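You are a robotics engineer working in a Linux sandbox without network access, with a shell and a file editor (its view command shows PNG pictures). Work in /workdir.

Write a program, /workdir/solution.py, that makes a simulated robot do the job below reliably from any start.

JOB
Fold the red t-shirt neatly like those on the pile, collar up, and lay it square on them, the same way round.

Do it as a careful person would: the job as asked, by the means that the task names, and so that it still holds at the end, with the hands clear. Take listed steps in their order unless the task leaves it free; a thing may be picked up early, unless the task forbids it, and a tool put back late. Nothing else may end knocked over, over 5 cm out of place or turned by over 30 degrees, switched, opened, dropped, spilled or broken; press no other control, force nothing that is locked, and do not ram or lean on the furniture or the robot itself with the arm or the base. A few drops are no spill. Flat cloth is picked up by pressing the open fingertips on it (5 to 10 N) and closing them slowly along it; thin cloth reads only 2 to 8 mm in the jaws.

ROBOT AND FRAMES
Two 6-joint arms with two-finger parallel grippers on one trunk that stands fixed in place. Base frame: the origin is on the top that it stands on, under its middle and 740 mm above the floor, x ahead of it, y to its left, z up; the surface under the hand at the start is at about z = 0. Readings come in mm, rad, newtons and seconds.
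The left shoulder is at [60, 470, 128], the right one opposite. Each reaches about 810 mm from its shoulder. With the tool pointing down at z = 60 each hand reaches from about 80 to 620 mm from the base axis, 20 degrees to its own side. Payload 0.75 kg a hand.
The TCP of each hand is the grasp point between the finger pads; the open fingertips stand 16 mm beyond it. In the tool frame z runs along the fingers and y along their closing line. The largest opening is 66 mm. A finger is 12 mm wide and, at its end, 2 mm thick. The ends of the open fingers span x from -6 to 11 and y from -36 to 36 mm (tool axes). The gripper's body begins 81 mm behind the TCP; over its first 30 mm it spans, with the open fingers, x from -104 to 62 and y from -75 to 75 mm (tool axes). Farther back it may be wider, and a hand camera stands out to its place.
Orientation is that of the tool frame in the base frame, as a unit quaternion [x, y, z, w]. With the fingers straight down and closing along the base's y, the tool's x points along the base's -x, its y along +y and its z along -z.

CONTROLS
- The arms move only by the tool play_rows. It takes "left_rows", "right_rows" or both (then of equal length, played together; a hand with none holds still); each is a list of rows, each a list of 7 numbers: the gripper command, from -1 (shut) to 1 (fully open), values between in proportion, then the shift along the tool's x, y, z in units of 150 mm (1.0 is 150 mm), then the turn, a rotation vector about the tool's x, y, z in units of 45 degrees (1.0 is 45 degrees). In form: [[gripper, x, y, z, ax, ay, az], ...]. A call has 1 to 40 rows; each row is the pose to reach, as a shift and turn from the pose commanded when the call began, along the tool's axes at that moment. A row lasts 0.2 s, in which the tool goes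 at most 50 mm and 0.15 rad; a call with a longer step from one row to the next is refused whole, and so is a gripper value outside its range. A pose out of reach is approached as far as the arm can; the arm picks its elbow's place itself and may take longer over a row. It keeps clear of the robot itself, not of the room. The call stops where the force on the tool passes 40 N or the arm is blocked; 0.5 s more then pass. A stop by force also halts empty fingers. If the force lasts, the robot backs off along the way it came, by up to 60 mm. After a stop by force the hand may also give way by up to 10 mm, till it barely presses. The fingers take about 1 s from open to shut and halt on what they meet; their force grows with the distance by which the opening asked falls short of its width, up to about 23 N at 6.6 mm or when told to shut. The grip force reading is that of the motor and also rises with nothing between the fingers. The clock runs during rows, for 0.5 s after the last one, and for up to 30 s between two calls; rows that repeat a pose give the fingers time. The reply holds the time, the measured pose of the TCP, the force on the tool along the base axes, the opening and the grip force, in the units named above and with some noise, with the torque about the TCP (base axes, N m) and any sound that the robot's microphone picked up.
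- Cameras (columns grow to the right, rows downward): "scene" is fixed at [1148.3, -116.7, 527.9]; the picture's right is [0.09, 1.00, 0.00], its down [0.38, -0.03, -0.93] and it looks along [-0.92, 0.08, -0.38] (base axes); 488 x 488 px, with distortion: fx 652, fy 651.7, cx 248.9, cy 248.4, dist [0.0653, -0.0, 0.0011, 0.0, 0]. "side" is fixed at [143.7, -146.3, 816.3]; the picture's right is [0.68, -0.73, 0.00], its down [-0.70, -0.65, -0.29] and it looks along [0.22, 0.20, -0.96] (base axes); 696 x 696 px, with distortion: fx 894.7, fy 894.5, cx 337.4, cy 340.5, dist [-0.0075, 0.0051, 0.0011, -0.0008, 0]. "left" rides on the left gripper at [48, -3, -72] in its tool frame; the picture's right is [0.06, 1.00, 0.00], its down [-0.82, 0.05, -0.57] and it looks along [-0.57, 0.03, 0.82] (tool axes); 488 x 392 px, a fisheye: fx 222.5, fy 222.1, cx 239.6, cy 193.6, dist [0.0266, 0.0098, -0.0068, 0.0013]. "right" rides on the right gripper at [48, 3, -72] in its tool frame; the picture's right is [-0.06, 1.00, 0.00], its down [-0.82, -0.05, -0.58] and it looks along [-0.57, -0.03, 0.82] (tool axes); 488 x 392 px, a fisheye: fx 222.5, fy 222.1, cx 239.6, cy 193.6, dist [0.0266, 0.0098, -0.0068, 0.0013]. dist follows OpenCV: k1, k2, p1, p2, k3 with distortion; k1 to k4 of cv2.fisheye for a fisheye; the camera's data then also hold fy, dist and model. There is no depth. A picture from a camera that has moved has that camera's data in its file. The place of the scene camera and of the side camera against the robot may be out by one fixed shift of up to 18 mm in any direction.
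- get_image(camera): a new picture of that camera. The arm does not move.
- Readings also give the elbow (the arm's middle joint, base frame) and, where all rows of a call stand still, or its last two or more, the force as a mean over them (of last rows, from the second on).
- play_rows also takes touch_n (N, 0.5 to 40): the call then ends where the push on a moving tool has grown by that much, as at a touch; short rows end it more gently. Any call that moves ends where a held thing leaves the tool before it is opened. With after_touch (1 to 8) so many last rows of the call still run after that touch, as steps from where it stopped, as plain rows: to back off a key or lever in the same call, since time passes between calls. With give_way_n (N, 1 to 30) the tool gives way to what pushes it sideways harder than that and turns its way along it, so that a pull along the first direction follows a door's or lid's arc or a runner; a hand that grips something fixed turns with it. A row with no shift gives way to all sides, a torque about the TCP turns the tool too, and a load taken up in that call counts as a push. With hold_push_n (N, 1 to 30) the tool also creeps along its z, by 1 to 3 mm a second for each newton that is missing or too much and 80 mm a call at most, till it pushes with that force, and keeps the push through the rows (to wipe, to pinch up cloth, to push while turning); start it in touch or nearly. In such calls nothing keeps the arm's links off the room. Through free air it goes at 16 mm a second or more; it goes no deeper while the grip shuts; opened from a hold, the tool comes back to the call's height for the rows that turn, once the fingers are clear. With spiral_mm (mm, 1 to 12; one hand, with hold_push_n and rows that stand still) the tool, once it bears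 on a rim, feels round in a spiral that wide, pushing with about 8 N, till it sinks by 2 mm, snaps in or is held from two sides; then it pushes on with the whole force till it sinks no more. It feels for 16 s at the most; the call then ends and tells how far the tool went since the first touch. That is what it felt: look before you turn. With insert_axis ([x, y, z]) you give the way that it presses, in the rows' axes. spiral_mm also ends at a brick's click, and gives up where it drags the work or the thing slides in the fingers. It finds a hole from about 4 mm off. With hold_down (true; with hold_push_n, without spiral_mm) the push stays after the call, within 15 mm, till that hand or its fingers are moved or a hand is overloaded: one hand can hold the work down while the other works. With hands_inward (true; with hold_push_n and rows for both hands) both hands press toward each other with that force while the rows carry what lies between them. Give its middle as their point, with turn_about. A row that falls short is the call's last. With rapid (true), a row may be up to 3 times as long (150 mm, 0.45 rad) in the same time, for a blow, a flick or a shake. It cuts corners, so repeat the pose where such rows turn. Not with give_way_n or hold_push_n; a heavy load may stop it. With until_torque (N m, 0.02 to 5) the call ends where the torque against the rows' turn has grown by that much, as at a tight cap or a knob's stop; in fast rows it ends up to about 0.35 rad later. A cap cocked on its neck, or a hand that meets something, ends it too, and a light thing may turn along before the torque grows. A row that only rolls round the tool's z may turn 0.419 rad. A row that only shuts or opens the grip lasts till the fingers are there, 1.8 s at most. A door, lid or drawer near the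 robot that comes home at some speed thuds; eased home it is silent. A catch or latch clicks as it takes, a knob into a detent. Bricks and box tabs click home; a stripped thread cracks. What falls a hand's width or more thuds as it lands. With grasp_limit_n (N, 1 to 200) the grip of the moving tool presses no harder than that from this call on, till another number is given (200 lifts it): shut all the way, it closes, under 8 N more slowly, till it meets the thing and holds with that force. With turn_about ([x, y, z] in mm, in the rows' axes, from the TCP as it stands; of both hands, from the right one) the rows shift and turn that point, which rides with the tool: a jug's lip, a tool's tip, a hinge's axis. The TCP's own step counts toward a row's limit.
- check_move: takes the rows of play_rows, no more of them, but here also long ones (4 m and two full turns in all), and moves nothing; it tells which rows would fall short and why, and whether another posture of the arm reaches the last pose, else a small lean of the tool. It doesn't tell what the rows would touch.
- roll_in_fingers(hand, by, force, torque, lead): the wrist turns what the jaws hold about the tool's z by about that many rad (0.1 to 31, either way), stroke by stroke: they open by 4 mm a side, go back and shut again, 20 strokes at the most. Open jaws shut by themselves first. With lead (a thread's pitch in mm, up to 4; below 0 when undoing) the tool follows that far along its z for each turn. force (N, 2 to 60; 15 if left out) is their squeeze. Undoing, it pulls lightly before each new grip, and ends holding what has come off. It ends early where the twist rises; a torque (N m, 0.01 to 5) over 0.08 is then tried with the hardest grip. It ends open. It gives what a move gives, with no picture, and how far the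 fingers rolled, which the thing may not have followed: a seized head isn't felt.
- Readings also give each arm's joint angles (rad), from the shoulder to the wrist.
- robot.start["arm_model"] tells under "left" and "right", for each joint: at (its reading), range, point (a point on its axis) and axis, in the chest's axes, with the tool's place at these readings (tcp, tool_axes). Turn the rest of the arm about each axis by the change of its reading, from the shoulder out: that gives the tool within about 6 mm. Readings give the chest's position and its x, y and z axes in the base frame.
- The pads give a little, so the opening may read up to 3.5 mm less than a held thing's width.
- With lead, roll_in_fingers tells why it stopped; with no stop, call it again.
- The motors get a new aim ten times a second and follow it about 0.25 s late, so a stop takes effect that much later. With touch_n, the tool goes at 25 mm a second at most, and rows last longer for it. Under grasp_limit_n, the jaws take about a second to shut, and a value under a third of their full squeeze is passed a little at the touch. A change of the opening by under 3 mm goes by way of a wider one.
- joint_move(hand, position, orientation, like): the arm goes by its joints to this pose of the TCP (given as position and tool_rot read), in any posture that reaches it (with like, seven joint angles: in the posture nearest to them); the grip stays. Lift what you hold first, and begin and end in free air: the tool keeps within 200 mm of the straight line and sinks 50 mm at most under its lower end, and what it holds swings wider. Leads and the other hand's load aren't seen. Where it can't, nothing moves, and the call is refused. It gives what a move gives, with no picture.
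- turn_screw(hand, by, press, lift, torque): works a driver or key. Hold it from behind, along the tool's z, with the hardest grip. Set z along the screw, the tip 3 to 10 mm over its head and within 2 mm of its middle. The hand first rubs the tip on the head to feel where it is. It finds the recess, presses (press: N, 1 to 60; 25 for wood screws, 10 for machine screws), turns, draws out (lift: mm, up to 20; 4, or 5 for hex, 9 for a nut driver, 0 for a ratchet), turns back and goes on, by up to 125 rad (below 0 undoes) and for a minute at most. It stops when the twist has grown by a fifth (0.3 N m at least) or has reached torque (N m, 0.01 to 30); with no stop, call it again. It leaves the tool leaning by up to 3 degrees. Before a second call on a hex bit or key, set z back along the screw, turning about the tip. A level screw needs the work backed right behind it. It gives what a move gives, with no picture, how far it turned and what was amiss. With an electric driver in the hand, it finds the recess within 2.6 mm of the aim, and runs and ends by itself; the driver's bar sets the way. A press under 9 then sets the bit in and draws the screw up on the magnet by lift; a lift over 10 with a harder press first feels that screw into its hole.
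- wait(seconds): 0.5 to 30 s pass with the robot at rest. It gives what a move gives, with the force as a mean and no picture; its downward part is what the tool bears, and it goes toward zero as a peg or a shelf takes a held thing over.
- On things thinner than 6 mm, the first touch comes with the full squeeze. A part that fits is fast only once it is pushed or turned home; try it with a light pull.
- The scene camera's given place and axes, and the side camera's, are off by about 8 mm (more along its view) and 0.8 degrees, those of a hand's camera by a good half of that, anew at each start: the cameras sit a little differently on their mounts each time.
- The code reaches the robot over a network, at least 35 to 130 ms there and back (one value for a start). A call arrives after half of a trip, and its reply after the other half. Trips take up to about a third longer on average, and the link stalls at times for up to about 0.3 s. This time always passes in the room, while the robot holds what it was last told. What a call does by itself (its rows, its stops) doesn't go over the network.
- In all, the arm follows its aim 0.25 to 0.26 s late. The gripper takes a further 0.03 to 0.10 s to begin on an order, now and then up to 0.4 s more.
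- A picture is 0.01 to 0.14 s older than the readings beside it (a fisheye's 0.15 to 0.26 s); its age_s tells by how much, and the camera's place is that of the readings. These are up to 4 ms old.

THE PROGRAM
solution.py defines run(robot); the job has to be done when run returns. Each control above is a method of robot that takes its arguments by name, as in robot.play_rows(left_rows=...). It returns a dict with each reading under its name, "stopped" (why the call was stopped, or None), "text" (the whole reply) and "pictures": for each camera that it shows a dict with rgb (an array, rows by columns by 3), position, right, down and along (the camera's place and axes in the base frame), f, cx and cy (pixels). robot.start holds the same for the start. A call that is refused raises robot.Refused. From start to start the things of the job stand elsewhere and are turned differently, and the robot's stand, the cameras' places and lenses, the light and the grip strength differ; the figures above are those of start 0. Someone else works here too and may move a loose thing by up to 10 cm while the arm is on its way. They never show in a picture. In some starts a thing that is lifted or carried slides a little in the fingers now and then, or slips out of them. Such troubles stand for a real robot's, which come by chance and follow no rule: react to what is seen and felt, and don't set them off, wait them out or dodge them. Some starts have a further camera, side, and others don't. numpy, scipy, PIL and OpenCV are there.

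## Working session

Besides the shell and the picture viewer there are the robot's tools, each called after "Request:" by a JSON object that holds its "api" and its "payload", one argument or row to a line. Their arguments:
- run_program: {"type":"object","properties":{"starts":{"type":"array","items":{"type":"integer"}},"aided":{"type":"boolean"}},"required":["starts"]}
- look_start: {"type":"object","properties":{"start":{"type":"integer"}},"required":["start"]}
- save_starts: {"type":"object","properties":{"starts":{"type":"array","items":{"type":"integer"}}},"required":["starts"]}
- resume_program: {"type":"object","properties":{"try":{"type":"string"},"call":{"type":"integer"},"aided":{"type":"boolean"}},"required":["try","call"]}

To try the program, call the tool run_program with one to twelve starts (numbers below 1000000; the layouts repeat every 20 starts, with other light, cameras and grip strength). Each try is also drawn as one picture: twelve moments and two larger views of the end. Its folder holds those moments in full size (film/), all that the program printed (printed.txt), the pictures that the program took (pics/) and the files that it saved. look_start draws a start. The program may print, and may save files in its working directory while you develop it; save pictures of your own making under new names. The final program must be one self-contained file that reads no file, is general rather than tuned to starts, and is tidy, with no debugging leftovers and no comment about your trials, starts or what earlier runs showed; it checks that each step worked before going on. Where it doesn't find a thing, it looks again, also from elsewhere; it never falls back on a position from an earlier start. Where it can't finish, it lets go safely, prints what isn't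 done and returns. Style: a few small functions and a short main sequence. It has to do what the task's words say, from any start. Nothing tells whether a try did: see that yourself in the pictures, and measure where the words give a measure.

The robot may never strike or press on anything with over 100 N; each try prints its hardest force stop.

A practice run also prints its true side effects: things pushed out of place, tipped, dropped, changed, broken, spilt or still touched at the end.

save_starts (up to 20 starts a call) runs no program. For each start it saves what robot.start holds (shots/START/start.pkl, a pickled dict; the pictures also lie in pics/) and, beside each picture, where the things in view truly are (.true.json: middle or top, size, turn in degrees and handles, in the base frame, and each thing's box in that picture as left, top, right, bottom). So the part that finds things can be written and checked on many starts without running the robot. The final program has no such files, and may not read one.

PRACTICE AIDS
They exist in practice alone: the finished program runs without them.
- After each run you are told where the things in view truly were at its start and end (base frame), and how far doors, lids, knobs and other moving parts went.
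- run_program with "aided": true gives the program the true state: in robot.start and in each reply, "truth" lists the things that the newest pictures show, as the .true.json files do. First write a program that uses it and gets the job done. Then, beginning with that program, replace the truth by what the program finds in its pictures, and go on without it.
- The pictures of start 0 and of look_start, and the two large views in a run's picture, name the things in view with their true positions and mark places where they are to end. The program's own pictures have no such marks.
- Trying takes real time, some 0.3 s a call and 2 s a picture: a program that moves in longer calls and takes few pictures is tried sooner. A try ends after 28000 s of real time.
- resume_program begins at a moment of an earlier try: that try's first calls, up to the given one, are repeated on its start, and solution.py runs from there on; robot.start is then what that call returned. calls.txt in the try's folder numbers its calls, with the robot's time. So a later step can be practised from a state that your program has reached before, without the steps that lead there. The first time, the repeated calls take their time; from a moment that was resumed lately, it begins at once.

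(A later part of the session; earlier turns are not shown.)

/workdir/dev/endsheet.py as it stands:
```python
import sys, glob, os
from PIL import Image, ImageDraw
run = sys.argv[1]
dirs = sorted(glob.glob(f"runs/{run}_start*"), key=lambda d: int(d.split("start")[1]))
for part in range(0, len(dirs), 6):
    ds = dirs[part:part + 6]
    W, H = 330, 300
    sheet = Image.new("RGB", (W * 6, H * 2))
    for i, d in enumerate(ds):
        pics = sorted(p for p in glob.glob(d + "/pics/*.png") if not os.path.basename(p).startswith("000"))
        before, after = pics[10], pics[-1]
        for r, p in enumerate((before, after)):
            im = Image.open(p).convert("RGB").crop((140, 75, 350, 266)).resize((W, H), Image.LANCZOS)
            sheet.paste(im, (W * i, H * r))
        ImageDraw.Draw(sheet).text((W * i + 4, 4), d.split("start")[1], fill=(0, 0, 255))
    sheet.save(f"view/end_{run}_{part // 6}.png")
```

Request:
{"api": "run_program", "payload": {
  "starts": [124,125,126,127,128,129,130,131,132,133,134,135]
}}

```text
start 124: the program ran to its end; ended at 145 s after 76 calls; force stops 0; side effects: none; picture: runs/040_start124/film.png
truly, at the start (base frame, mm): red t-shirt middle [267.0, 97.0, 2.0], its own corners (two of the hem, then the upper outer ends) [[486.0, -86.0, 2.0], [510.0, 246.0, 2.0], [170.0, 356.0, 3.0], [135.0, -147.0, 3.0]], the middle of its top edge [64.0, 111.0, 2.0], 100% lying open; folded red t-shirt middle [418.0, 482.0, 31.0], turned 92.0 degrees; folded red t-shirt middle [419.0, 490.0, 10.0], turned 90.0 degrees
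truly, at the end (base frame, mm): red t-shirt middle [428.0, 492.0, 59.0], its own corners (two of the hem, then the upper outer ends) [[337.0, 476.0, 49.0], [347.0, 520.0, 48.0], [371.0, 490.0, 70.0], [370.0, 535.0, 79.0]], the middle of its top edge [327.0, 500.0, 43.0], 25% lying open; folded red t-shirt middle [429.0, 491.0, 31.0], turned 89.0 degrees; folded red t-shirt middle [429.0, 494.0, 10.0], turned 89.0 degrees

start 125: the program ran to its end; ended at 147 s after 76 calls; force stops 0; side effects: none; picture: runs/040_start125/film.png
truly, at the start (base frame, mm): red t-shirt middle [262.0, 25.0, 2.0], its own corners (two of the hem, then the upper outer ends) [[512.0, -113.0, 2.0], [472.0, 218.0, 2.0], [118.0, 262.0, 3.0], [178.0, -239.0, 3.0]], the middle of its top edge [60.0, 1.0, 2.0], 100% lying open; folded red t-shirt middle [308.0, 460.0, 31.0], turned 61.0 degrees; folded red t-shirt middle [315.0, 462.0, 10.0], turned 59.0 degrees
truly, at the end (base frame, mm): red t-shirt middle [316.0, 472.0, 60.0], its own corners (two of the hem, then the upper outer ends) [[221.0, 494.0, 49.0], [249.0, 513.0, 53.0], [250.0, 476.0, 60.0], [294.0, 546.0, 72.0]], the middle of its top edge [229.0, 537.0, 43.0], 26% lying open; folded red t-shirt middle [314.0, 467.0, 31.0], turned 59.0 degrees; folded red t-shirt middle [317.0, 464.0, 10.0], turned 59.0 degrees

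start 126: the program ran to its end; ended at 146 s after 76 calls; force stops 0; side effects: none; picture: runs/040_start126/film.png
truly, at the start (base frame, mm): red t-shirt middle [285.0, 27.0, 2.0], its own corners (two of the hem, then the upper outer ends) [[512.0, -145.0, 2.0], [521.0, 188.0, 2.0], [177.0, 282.0, 3.0], [164.0, -222.0, 3.0]], the middle of its top edge [82.0, 33.0, 2.0], 100% lying open; folded red t-shirt middle [319.0, 549.0, 31.0], turned 71.0 degrees
truly, at the end (base frame, mm): red t-shirt middle [336.0, 573.0, 57.0], its own corners (two of the hem, then the upper outer ends) [[238.0, 581.0, 45.0], [272.0, 650.0, 58.0], [270.0, 592.0, 45.0], [289.0, 632.0, 67.0]], the middle of its top edge [242.0, 616.0, 44.0], 26% lying open; folded red t-shirt middle [327.0, 561.0, 31.0], turned 69.0 degrees; folded red t-shirt middle [329.0, 563.0, 10.0], turned 69.0 degrees

start 127: the program ran to its end; ended at 146 s after 76 calls; force stops 0; side effects: none; picture: runs/040_start127/film.png
truly, at the start (base frame, mm): red t-shirt middle [304.0, 62.0, 2.0], its own corners (two of the hem, then the upper outer ends) [[542.0, -95.0, 2.0], [528.0, 238.0, 2.0], [178.0, 309.0, 3.0], [200.0, -195.0, 3.0]], the middle of its top edge [101.0, 53.0, 2.0], 100% lying open; folded red t-shirt middle [346.0, 432.0, 31.0], turned 83.0 degrees; folded red t-shirt middle [349.0, 447.0, 10.0], turned 80.0 degrees
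truly, at the end (base frame, mm): red t-shirt middle [356.0, 441.0, 61.0], its own corners (two of the hem, then the upper outer ends) [[303.0, 442.0, 49.0], [302.0, 460.0, 49.0], [308.0, 392.0, 56.0], [280.0, 494.0, 62.0]], the middle of its top edge [239.0, 445.0, 48.0], 25% lying open; folded red t-shirt middle [344.0, 444.0, 31.0], turned 82.0 degrees; folded red t-shirt middle [345.0, 452.0, 10.0], turned 81.0 degrees

start 128: the program ran to its end; ended at 138 s after 72 calls; force stops 0; side effects: none; picture: runs/040_start128/film.png
truly, at the start (base frame, mm): red t-shirt middle [266.0, -91.0, 2.0], its own corners (two of the hem, then the upper outer ends) [[538.0, -177.0, 2.0], [435.0, 139.0, 2.0], [79.0, 114.0, 3.0], [235.0, -366.0, 3.0]], the middle of its top edge [73.0, -154.0, 2.0], 100% lying open; folded red t-shirt middle [268.0, 295.0, 31.0], turned 94.0 degrees; folded red t-shirt middle [266.0, 301.0, 10.0], turned 92.0 degrees
truly, at the end (base frame, mm): red t-shirt middle [276.0, 313.0, 56.0], its own corners (two of the hem, then the upper outer ends) [[182.0, 286.0, 49.0], [197.0, 348.0, 55.0], [200.0, 277.0, 62.0], [236.0, 360.0, 56.0]], the middle of its top edge [169.0, 305.0, 43.0], 26% lying open; folded red t-shirt middle [271.0, 304.0, 31.0], turned 92.0 degrees; folded red t-shirt middle [269.0, 305.0, 10.0], turned 91.0 degrees

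start 129: the program ran to its end; ended at 142 s after 76 calls; force stops 0; side effects: none; picture: runs/040_start129/film.png
truly, at the start (base frame, mm): red t-shirt middle [258.0, -15.0, 2.0], its own corners (two of the hem, then the upper outer ends) [[497.0, -171.0, 2.0], [481.0, 162.0, 2.0], [131.0, 231.0, 3.0], [155.0, -273.0, 3.0]], the middle of its top edge [55.0, -25.0, 2.0], 100% lying open; folded red t-shirt middle [344.0, 394.0, 31.0], turned 70.0 degrees; folded red t-shirt middle [349.0, 399.0, 10.0], turned 68.0 degrees
truly, at the end (base frame, mm): red t-shirt middle [356.0, 394.0, 60.0], its own corners (two of the hem, then the upper outer ends) [[286.0, 421.0, 48.0], [303.0, 428.0, 53.0], [319.0, 396.0, 62.0], [306.0, 454.0, 68.0]], the middle of its top edge [251.0, 442.0, 43.0], 26% lying open; folded red t-shirt middle [349.0, 400.0, 31.0], turned 69.0 degrees; folded red t-shirt middle [352.0, 400.0, 10.0], turned 68.0 degrees

start 130: the program ran to its end; ended at 138 s after 76 calls; force stops 0; side effects: none; picture: runs/040_start130/film.png
truly, at the start (base frame, mm): red t-shirt middle [266.0, 60.0, 2.0], its own corners (two of the hem, then the upper outer ends) [[503.0, -99.0, 2.0], [492.0, 234.0, 2.0], [143.0, 308.0, 3.0], [160.0, -196.0, 3.0]], the middle of its top edge [63.0, 53.0, 2.0], 100% lying open; folded red t-shirt middle [366.0, 451.0, 31.0], turned 96.0 degrees; folded red t-shirt middle [364.0, 456.0, 10.0], turned 94.0 degrees
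truly, at the end (base frame, mm): red t-shirt middle [374.0, 453.0, 59.0], its own corners (two of the hem, then the upper outer ends) [[288.0, 392.0, 50.0], [302.0, 458.0, 48.0], [334.0, 405.0, 53.0], [295.0, 480.0, 61.0]], the middle of its top edge [264.0, 447.0, 43.0], 26% lying open; folded red t-shirt middle [372.0, 458.0, 31.0], turned 94.0 degrees; folded red t-shirt middle [369.0, 456.0, 10.0], turned 94.0 degrees

start 131: the program ran to its end; ended at 145 s after 76 calls; force stops 0; side effects: none; picture: runs/040_start131/film.png
truly, at the start (base frame, mm): red t-shirt middle [262.0, 60.0, 2.0], its own corners (two of the hem, then the upper outer ends) [[491.0, -109.0, 2.0], [495.0, 224.0, 2.0], [150.0, 314.0, 3.0], [144.0, -191.0, 3.0]], the middle of its top edge [59.0, 63.0, 2.0], 100% lying open; folded red t-shirt middle [327.0, 384.0, 31.0], turned 79.0 degrees; folded red t-shirt middle [330.0, 396.0, 10.0], turned 76.0 degrees
truly, at the end (base frame, mm): red t-shirt middle [342.0, 394.0, 57.0], its own corners (two of the hem, then the upper outer ends) [[273.0, 391.0, 47.0], [281.0, 412.0, 53.0], [296.0, 357.0, 55.0], [286.0, 453.0, 67.0]], the middle of its top edge [236.0, 429.0, 43.0], 27% lying open; folded red t-shirt middle [333.0, 393.0, 31.0], turned 77.0 degrees; folded red t-shirt middle [334.0, 399.0, 10.0], turned 77.0 degrees

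start 132: the program ran to its end; ended at 137 s after 76 calls; force stops 0; side effects: none; picture: runs/040_start132/film.png
truly, at the start (base frame, mm): red t-shirt middle [282.0, 0.0, 2.0], its own corners (two of the hem, then the upper outer ends) [[542.0, -117.0, 2.0], [476.0, 209.0, 2.0], [119.0, 224.0, 3.0], [220.0, -270.0, 3.0]], the middle of its top edge [83.0, -41.0, 2.0], 100% lying open; folded red t-shirt middle [394.0, 402.0, 31.0], turned 94.0 degrees; folded red t-shirt middle [392.0, 408.0, 10.0], turned 91.0 degrees
truly, at the end (base frame, mm): red t-shirt middle [398.0, 414.0, 57.0], its own corners (two of the hem, then the upper outer ends) [[324.0, 378.0, 47.0], [298.0, 438.0, 46.0], [355.0, 369.0, 63.0], [326.0, 457.0, 65.0]], the middle of its top edge [290.0, 440.0, 45.0], 26% lying open; folded red t-shirt middle [401.0, 409.0, 31.0], turned 91.0 degrees; folded red t-shirt middle [399.0, 410.0, 10.0], turned 91.0 degrees

start 133: the program ran to its end; ended at 144 s after 76 calls; force stops 0; side effects: none; picture: runs/040_start133/film.png
truly, at the start (base frame, mm): red t-shirt middle [257.0, 45.0, 2.0], its own corners (two of the hem, then the upper outer ends) [[506.0, -93.0, 2.0], [467.0, 238.0, 2.0], [114.0, 282.0, 3.0], [173.0, -219.0, 3.0]], the middle of its top edge [55.0, 22.0, 2.0], 100% lying open; folded red t-shirt middle [329.0, 444.0, 31.0], turned 92.0 degrees; folded red t-shirt middle [329.0, 452.0, 10.0], turned 89.0 degrees
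truly, at the end (base frame, mm): red t-shirt middle [336.0, 453.0, 60.0], its own corners (two of the hem, then the upper outer ends) [[245.0, 430.0, 47.0], [270.0, 481.0, 45.0], [266.0, 475.0, 57.0], [278.0, 497.0, 77.0]], the middle of its top edge [227.0, 441.0, 43.0], 26% lying open; folded red t-shirt middle [332.0, 453.0, 31.0], turned 89.0 degrees; folded red t-shirt middle [333.0, 455.0, 10.0], turned 89.0 degrees

start 134: the program ran to its end; ended at 146 s after 76 calls; force stops 0; side effects: none; picture: runs/040_start134/film.png
truly, at the start (base frame, mm): red t-shirt middle [296.0, 31.0, 2.0], its own corners (two of the hem, then the upper outer ends) [[525.0, -139.0, 2.0], [530.0, 194.0, 2.0], [185.0, 285.0, 3.0], [177.0, -219.0, 3.0]], the middle of its top edge [93.0, 34.0, 2.0], 100% lying open; folded red t-shirt middle [382.0, 373.0, 31.0], turned 115.0 degrees; folded red t-shirt middle [380.0, 383.0, 10.0], turned 113.0 degrees
truly, at the end (base frame, mm): red t-shirt middle [392.0, 379.0, 59.0], its own corners (two of the hem, then the upper outer ends) [[322.0, 288.0, 47.0], [305.0, 373.0, 60.0], [369.0, 339.0, 55.0], [312.0, 375.0, 70.0]], the middle of its top edge [292.0, 347.0, 50.0], 26% lying open; folded red t-shirt middle [389.0, 385.0, 31.0], turned 111.0 degrees; folded red t-shirt middle [389.0, 388.0, 10.0], turned 112.0 degrees

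start 135: the program ran to its end; ended at 144 s after 76 calls; force stops 0; side effects: none; picture: runs/040_start135/film.png
truly, at the start (base frame, mm): red t-shirt middle [265.0, 63.0, 2.0], its own corners (two of the hem, then the upper outer ends) [[499.0, -100.0, 2.0], [494.0, 233.0, 2.0], [146.0, 313.0, 3.0], [154.0, -191.0, 3.0]], the middle of its top edge [62.0, 60.0, 2.0], 100% lying open; folded red t-shirt middle [393.0, 470.0, 31.0], turned 105.0 degrees; folded red t-shirt middle [391.0, 473.0, 10.0], turned 102.0 degrees
truly, at the end (base frame, mm): red t-shirt middle [396.0, 483.0, 57.0], its own corners (two of the hem, then the upper outer ends) [[325.0, 436.0, 48.0], [292.0, 515.0, 50.0], [366.0, 463.0, 47.0], [331.0, 531.0, 69.0]], the middle of its top edge [287.0, 465.0, 42.0], 27% lying open; folded red t-shirt middle [399.0, 480.0, 31.0], turned 103.0 degrees; folded red t-shirt middle [398.0, 477.0, 10.0], turned 102.0 degrees
```

```bash
cd /workdir && python3 dev/endsheet.py 040; for d in runs/040_start*; do echo "$d: [$(cat $d/printed.txt | tr '\n' '|')]"; done; python3 - <<'EOF'
from PIL import Image
for run in ("039","040"):
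    a,b=(Image.open(f"/workdir/view/end_{run}_{i}.png") for i in (0,1))
    s=Image.new("RGB",(a.width,a.height*2)); s.paste(a,(0,0)); s.paste(b,(0,a.height)); s.save(f"/workdir/view/end_{run}.png")
EOF
```

```text
runs/040_start124: []
runs/040_start125: []
runs/040_start126: []
runs/040_start127: []
runs/040_start128: []
runs/040_start129: []
runs/040_start130: []
runs/040_start131: []
runs/040_start132: []
runs/040_start133: []
runs/040_start134: []
runs/040_start135: []
```

View /workdir/view/end_040.png

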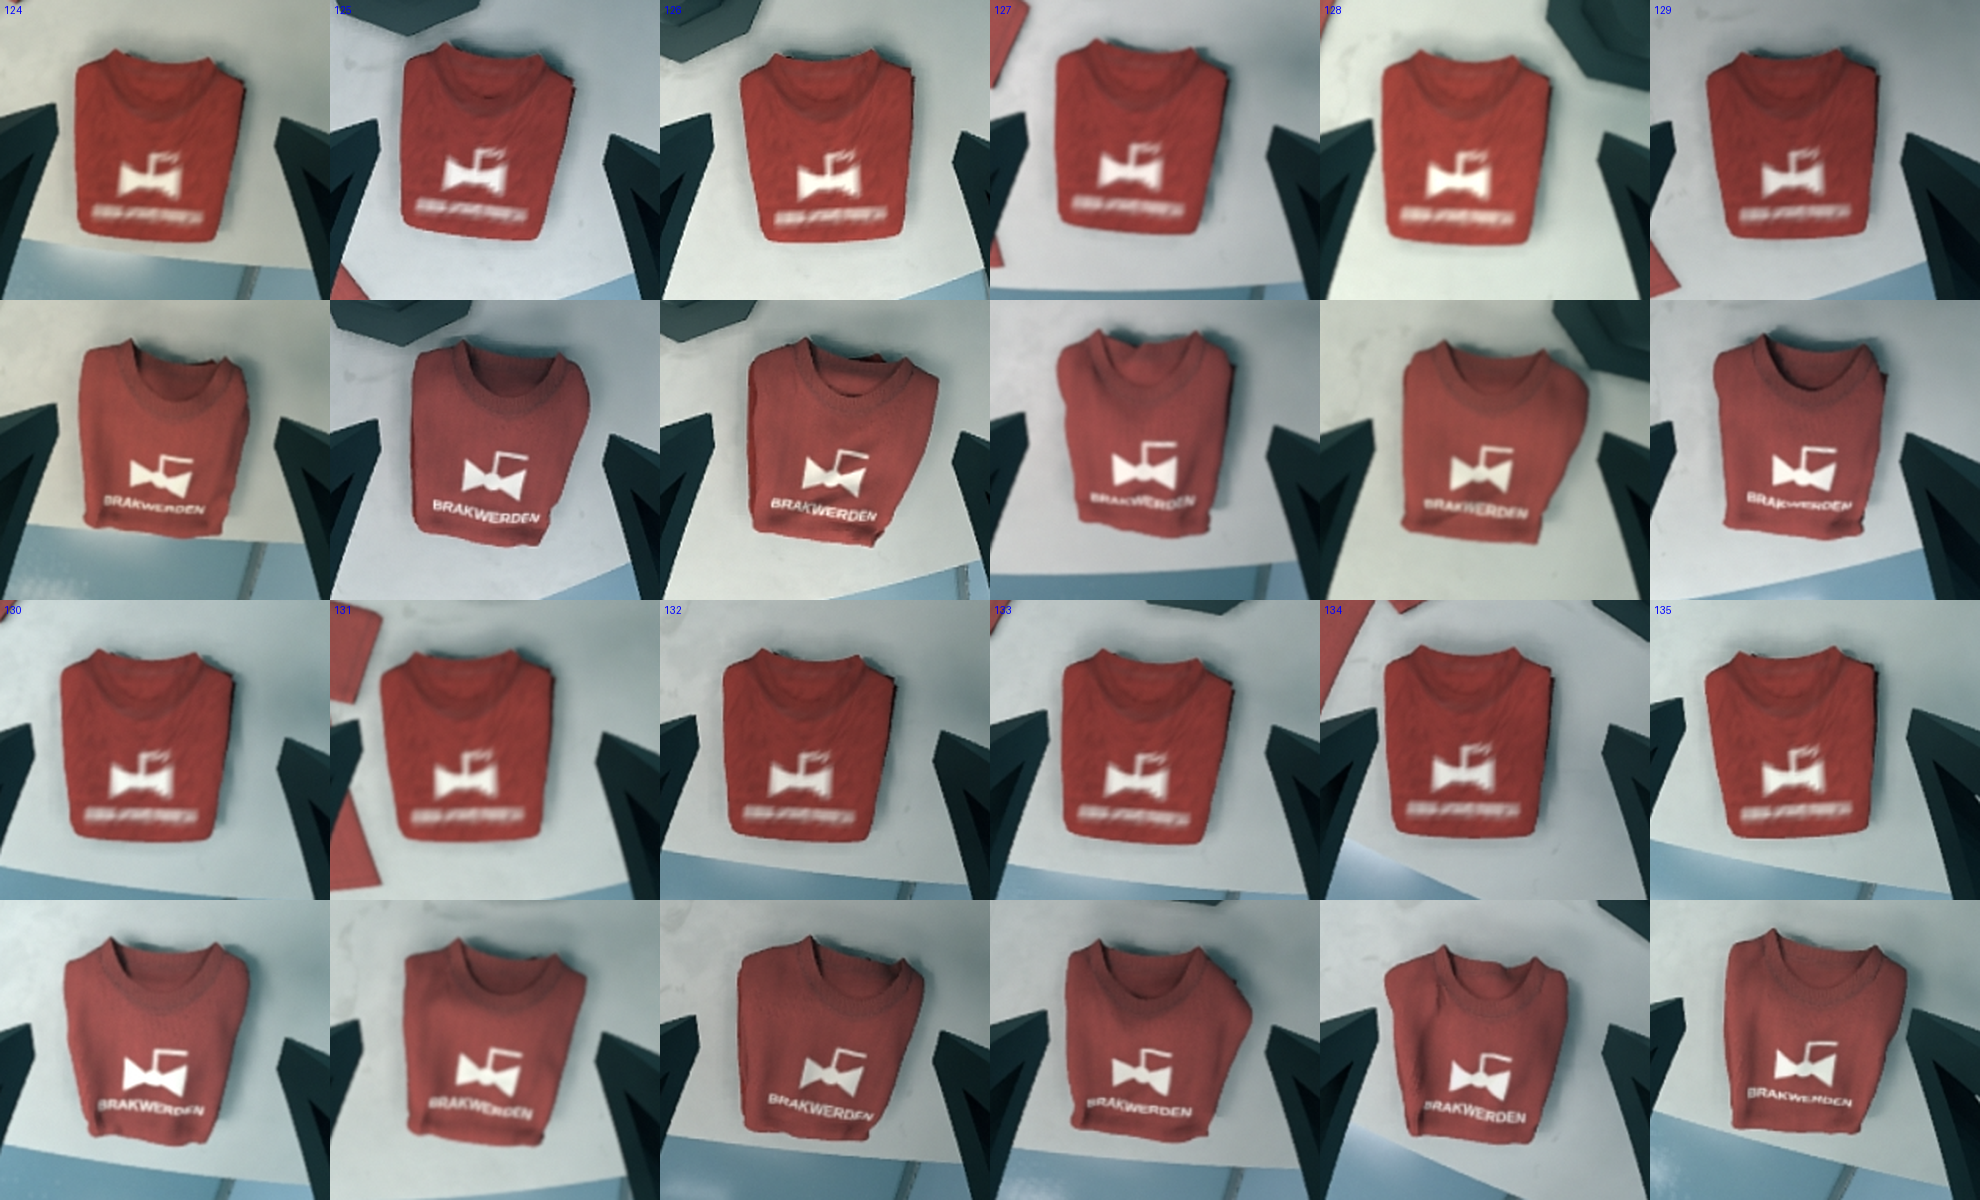

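View /workdir/view/end_039.png

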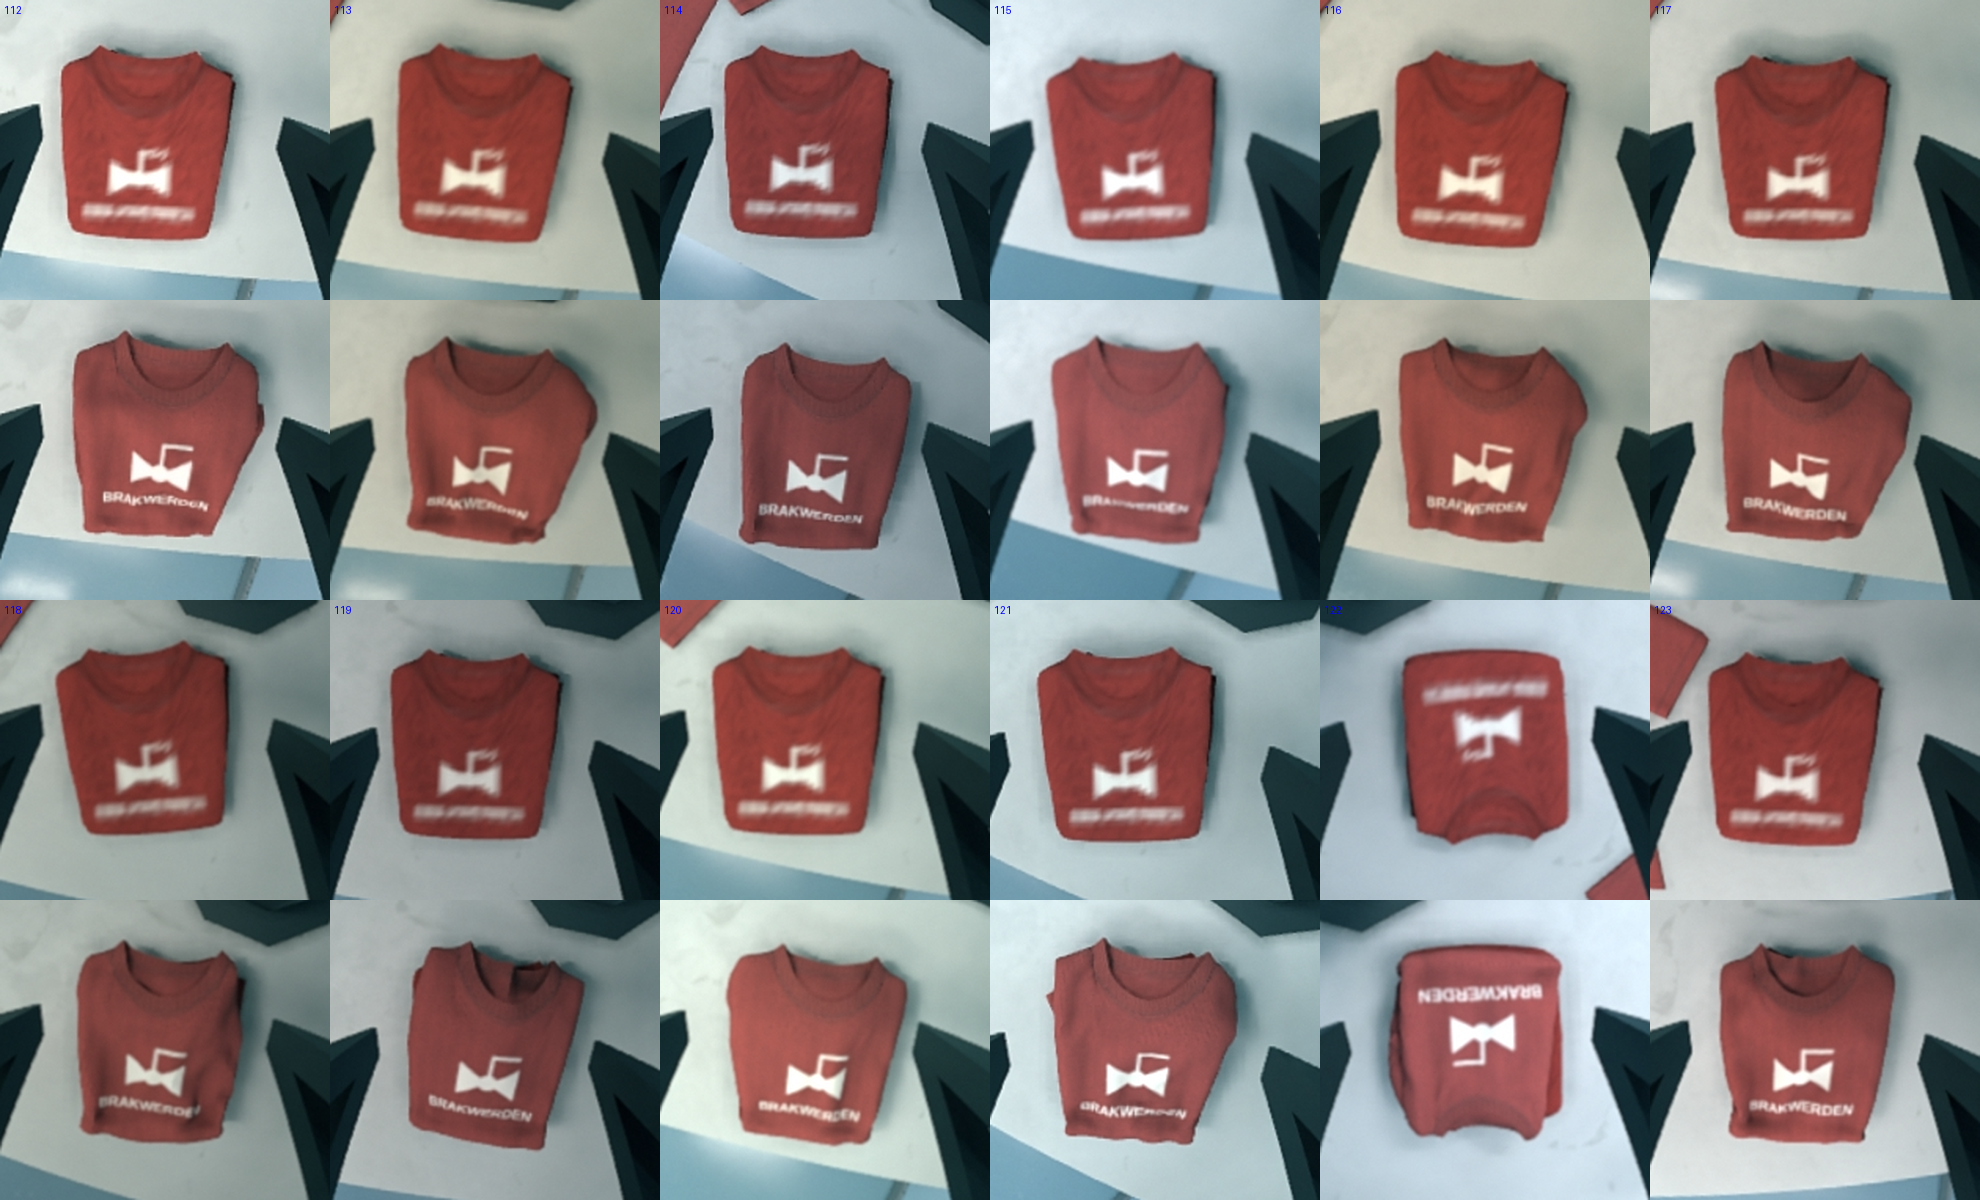

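```bash
cd /workdir && python3 - <<'EOF'
import numpy as np
# start: shirt middle, collar middle, top pile shirt at end (x, y, turn), at start (x, y, turn)
D={112:((403,413),(288,416),(399,410,91),(394,402,94)),113:((340,459),(226,453),(338,453,89),(329,444,92)),
114:((400,388),(291,348),(389,385,111),(383,373,115)),115:((403,477),(288,446),(402,479,102),(393,470,105)),
116:((379,506),(275,492),(377,503,96),(373,495,98)),117:((379,547),(274,529),(376,539,95),(369,534,98)),
118:((330,430),(223,409),(320,428,103),(312,417,107)),119:((324,375),(215,389),(319,375,92),(313,364,95)),
120:((403,320),(298,312),(405,322,99),(391,313,102)),121:((351,467),(252,423),(344,462,117),(340,459,119)),
122:((233,-266),(329,-216),(242,-248,-66),(242,-248,-66)),123:((349,395),(237,408),(338,399,78),(334,392,80)),
124:((428,492),(327,500),(429,491,89),(418,482,92)),125:((316,472),(229,537),(314,467,59),(308,460,61)),
126:((336,573),(242,616),(327,561,69),(319,549,71)),127:((356,441),(239,445),(344,444,82),(346,432,83)),
128:((276,313),(169,305),(271,304,92),(268,295,94)),129:((356,394),(251,442),(349,400,69),(344,394,70)),
130:((374,453),(264,447),(372,458,94),(366,451,96)),131:((342,394),(236,429),(333,393,77),(327,384,79)),
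132:((398,414),(290,440),(401,409,91),(394,402,94)),133:((336,453),(227,441),(332,453,89),(329,444,92)),
134:((392,379),(292,347),(389,385,111),(382,373,115)),135:((396,483),(287,465),(399,480,103),(393,470,105))}
R=[]
for s,(m,c,p,p0) in D.items():
    a=np.degrees(np.arctan2(c[1]-m[1],c[0]-m[0]))
    R.append((np.hypot(m[0]-p[0],m[1]-p[1]),(a-p[2]-90+180)%360-180,np.hypot(p[0]-p0[0],p[1]-p0[1]),p[2]-p0[2]))
    print(s,"off pile %.0f mm, collar direction %+.0f deg, pile moved %.0f mm, turned %d"%R[-1])
R=np.abs(R); print("median",np.median(R,0).round(1),"max",R.max(0).round(1))
EOF
diff solution.py runs/040_start135/solution.py && echo "solution.py is the tested file"; grep -nE "open\(|truth|pickle|imwrite|\.save" solution.py
```

```text
112 off pile 5 mm, collar direction -2 deg, pile moved 9 mm, turned -3
113 off pile 6 mm, collar direction +4 deg, pile moved 13 mm, turned -3
114 off pile 11 mm, collar direction -1 deg, pile moved 13 mm, turned -4
115 off pile 2 mm, collar direction +3 deg, pile moved 13 mm, turned -3
116 off pile 4 mm, collar direction +2 deg, pile moved 9 mm, turned -2
117 off pile 9 mm, collar direction +5 deg, pile moved 9 mm, turned -3
118 off pile 10 mm, collar direction -2 deg, pile moved 14 mm, turned -4
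119 off pile 5 mm, collar direction -9 deg, pile moved 13 mm, turned -3
120 off pile 3 mm, collar direction -5 deg, pile moved 17 mm, turned -3
121 off pile 9 mm, collar direction -3 deg, pile moved 5 mm, turned -2
122 off pile 20 mm, collar direction +4 deg, pile moved 0 mm, turned 0
123 off pile 12 mm, collar direction +5 deg, pile moved 8 mm, turned -2
124 off pile 1 mm, collar direction -4 deg, pile moved 14 mm, turned -3
125 off pile 5 mm, collar direction -6 deg, pile moved 9 mm, turned -2
126 off pile 15 mm, collar direction -4 deg, pile moved 14 mm, turned -2
127 off pile 12 mm, collar direction +6 deg, pile moved 12 mm, turned -1
128 off pile 10 mm, collar direction +2 deg, pile moved 9 mm, turned -2
129 off pile 9 mm, collar direction -4 deg, pile moved 8 mm, turned -1
130 off pile 5 mm, collar direction -1 deg, pile moved 9 mm, turned -2
131 off pile 9 mm, collar direction -5 deg, pile moved 11 mm, turned -2
132 off pile 6 mm, collar direction -15 deg, pile moved 10 mm, turned -3
133 off pile 4 mm, collar direction +7 deg, pile moved 9 mm, turned -3
134 off pile 7 mm, collar direction -3 deg, pile moved 14 mm, turned -4
135 off pile 4 mm, collar direction -4 deg, pile moved 12 mm, turned -2
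median [ 6.5  3.6 10.4  2.5] max [20.1 14.5 16.6  4. ]
solution.py is the tested file
```

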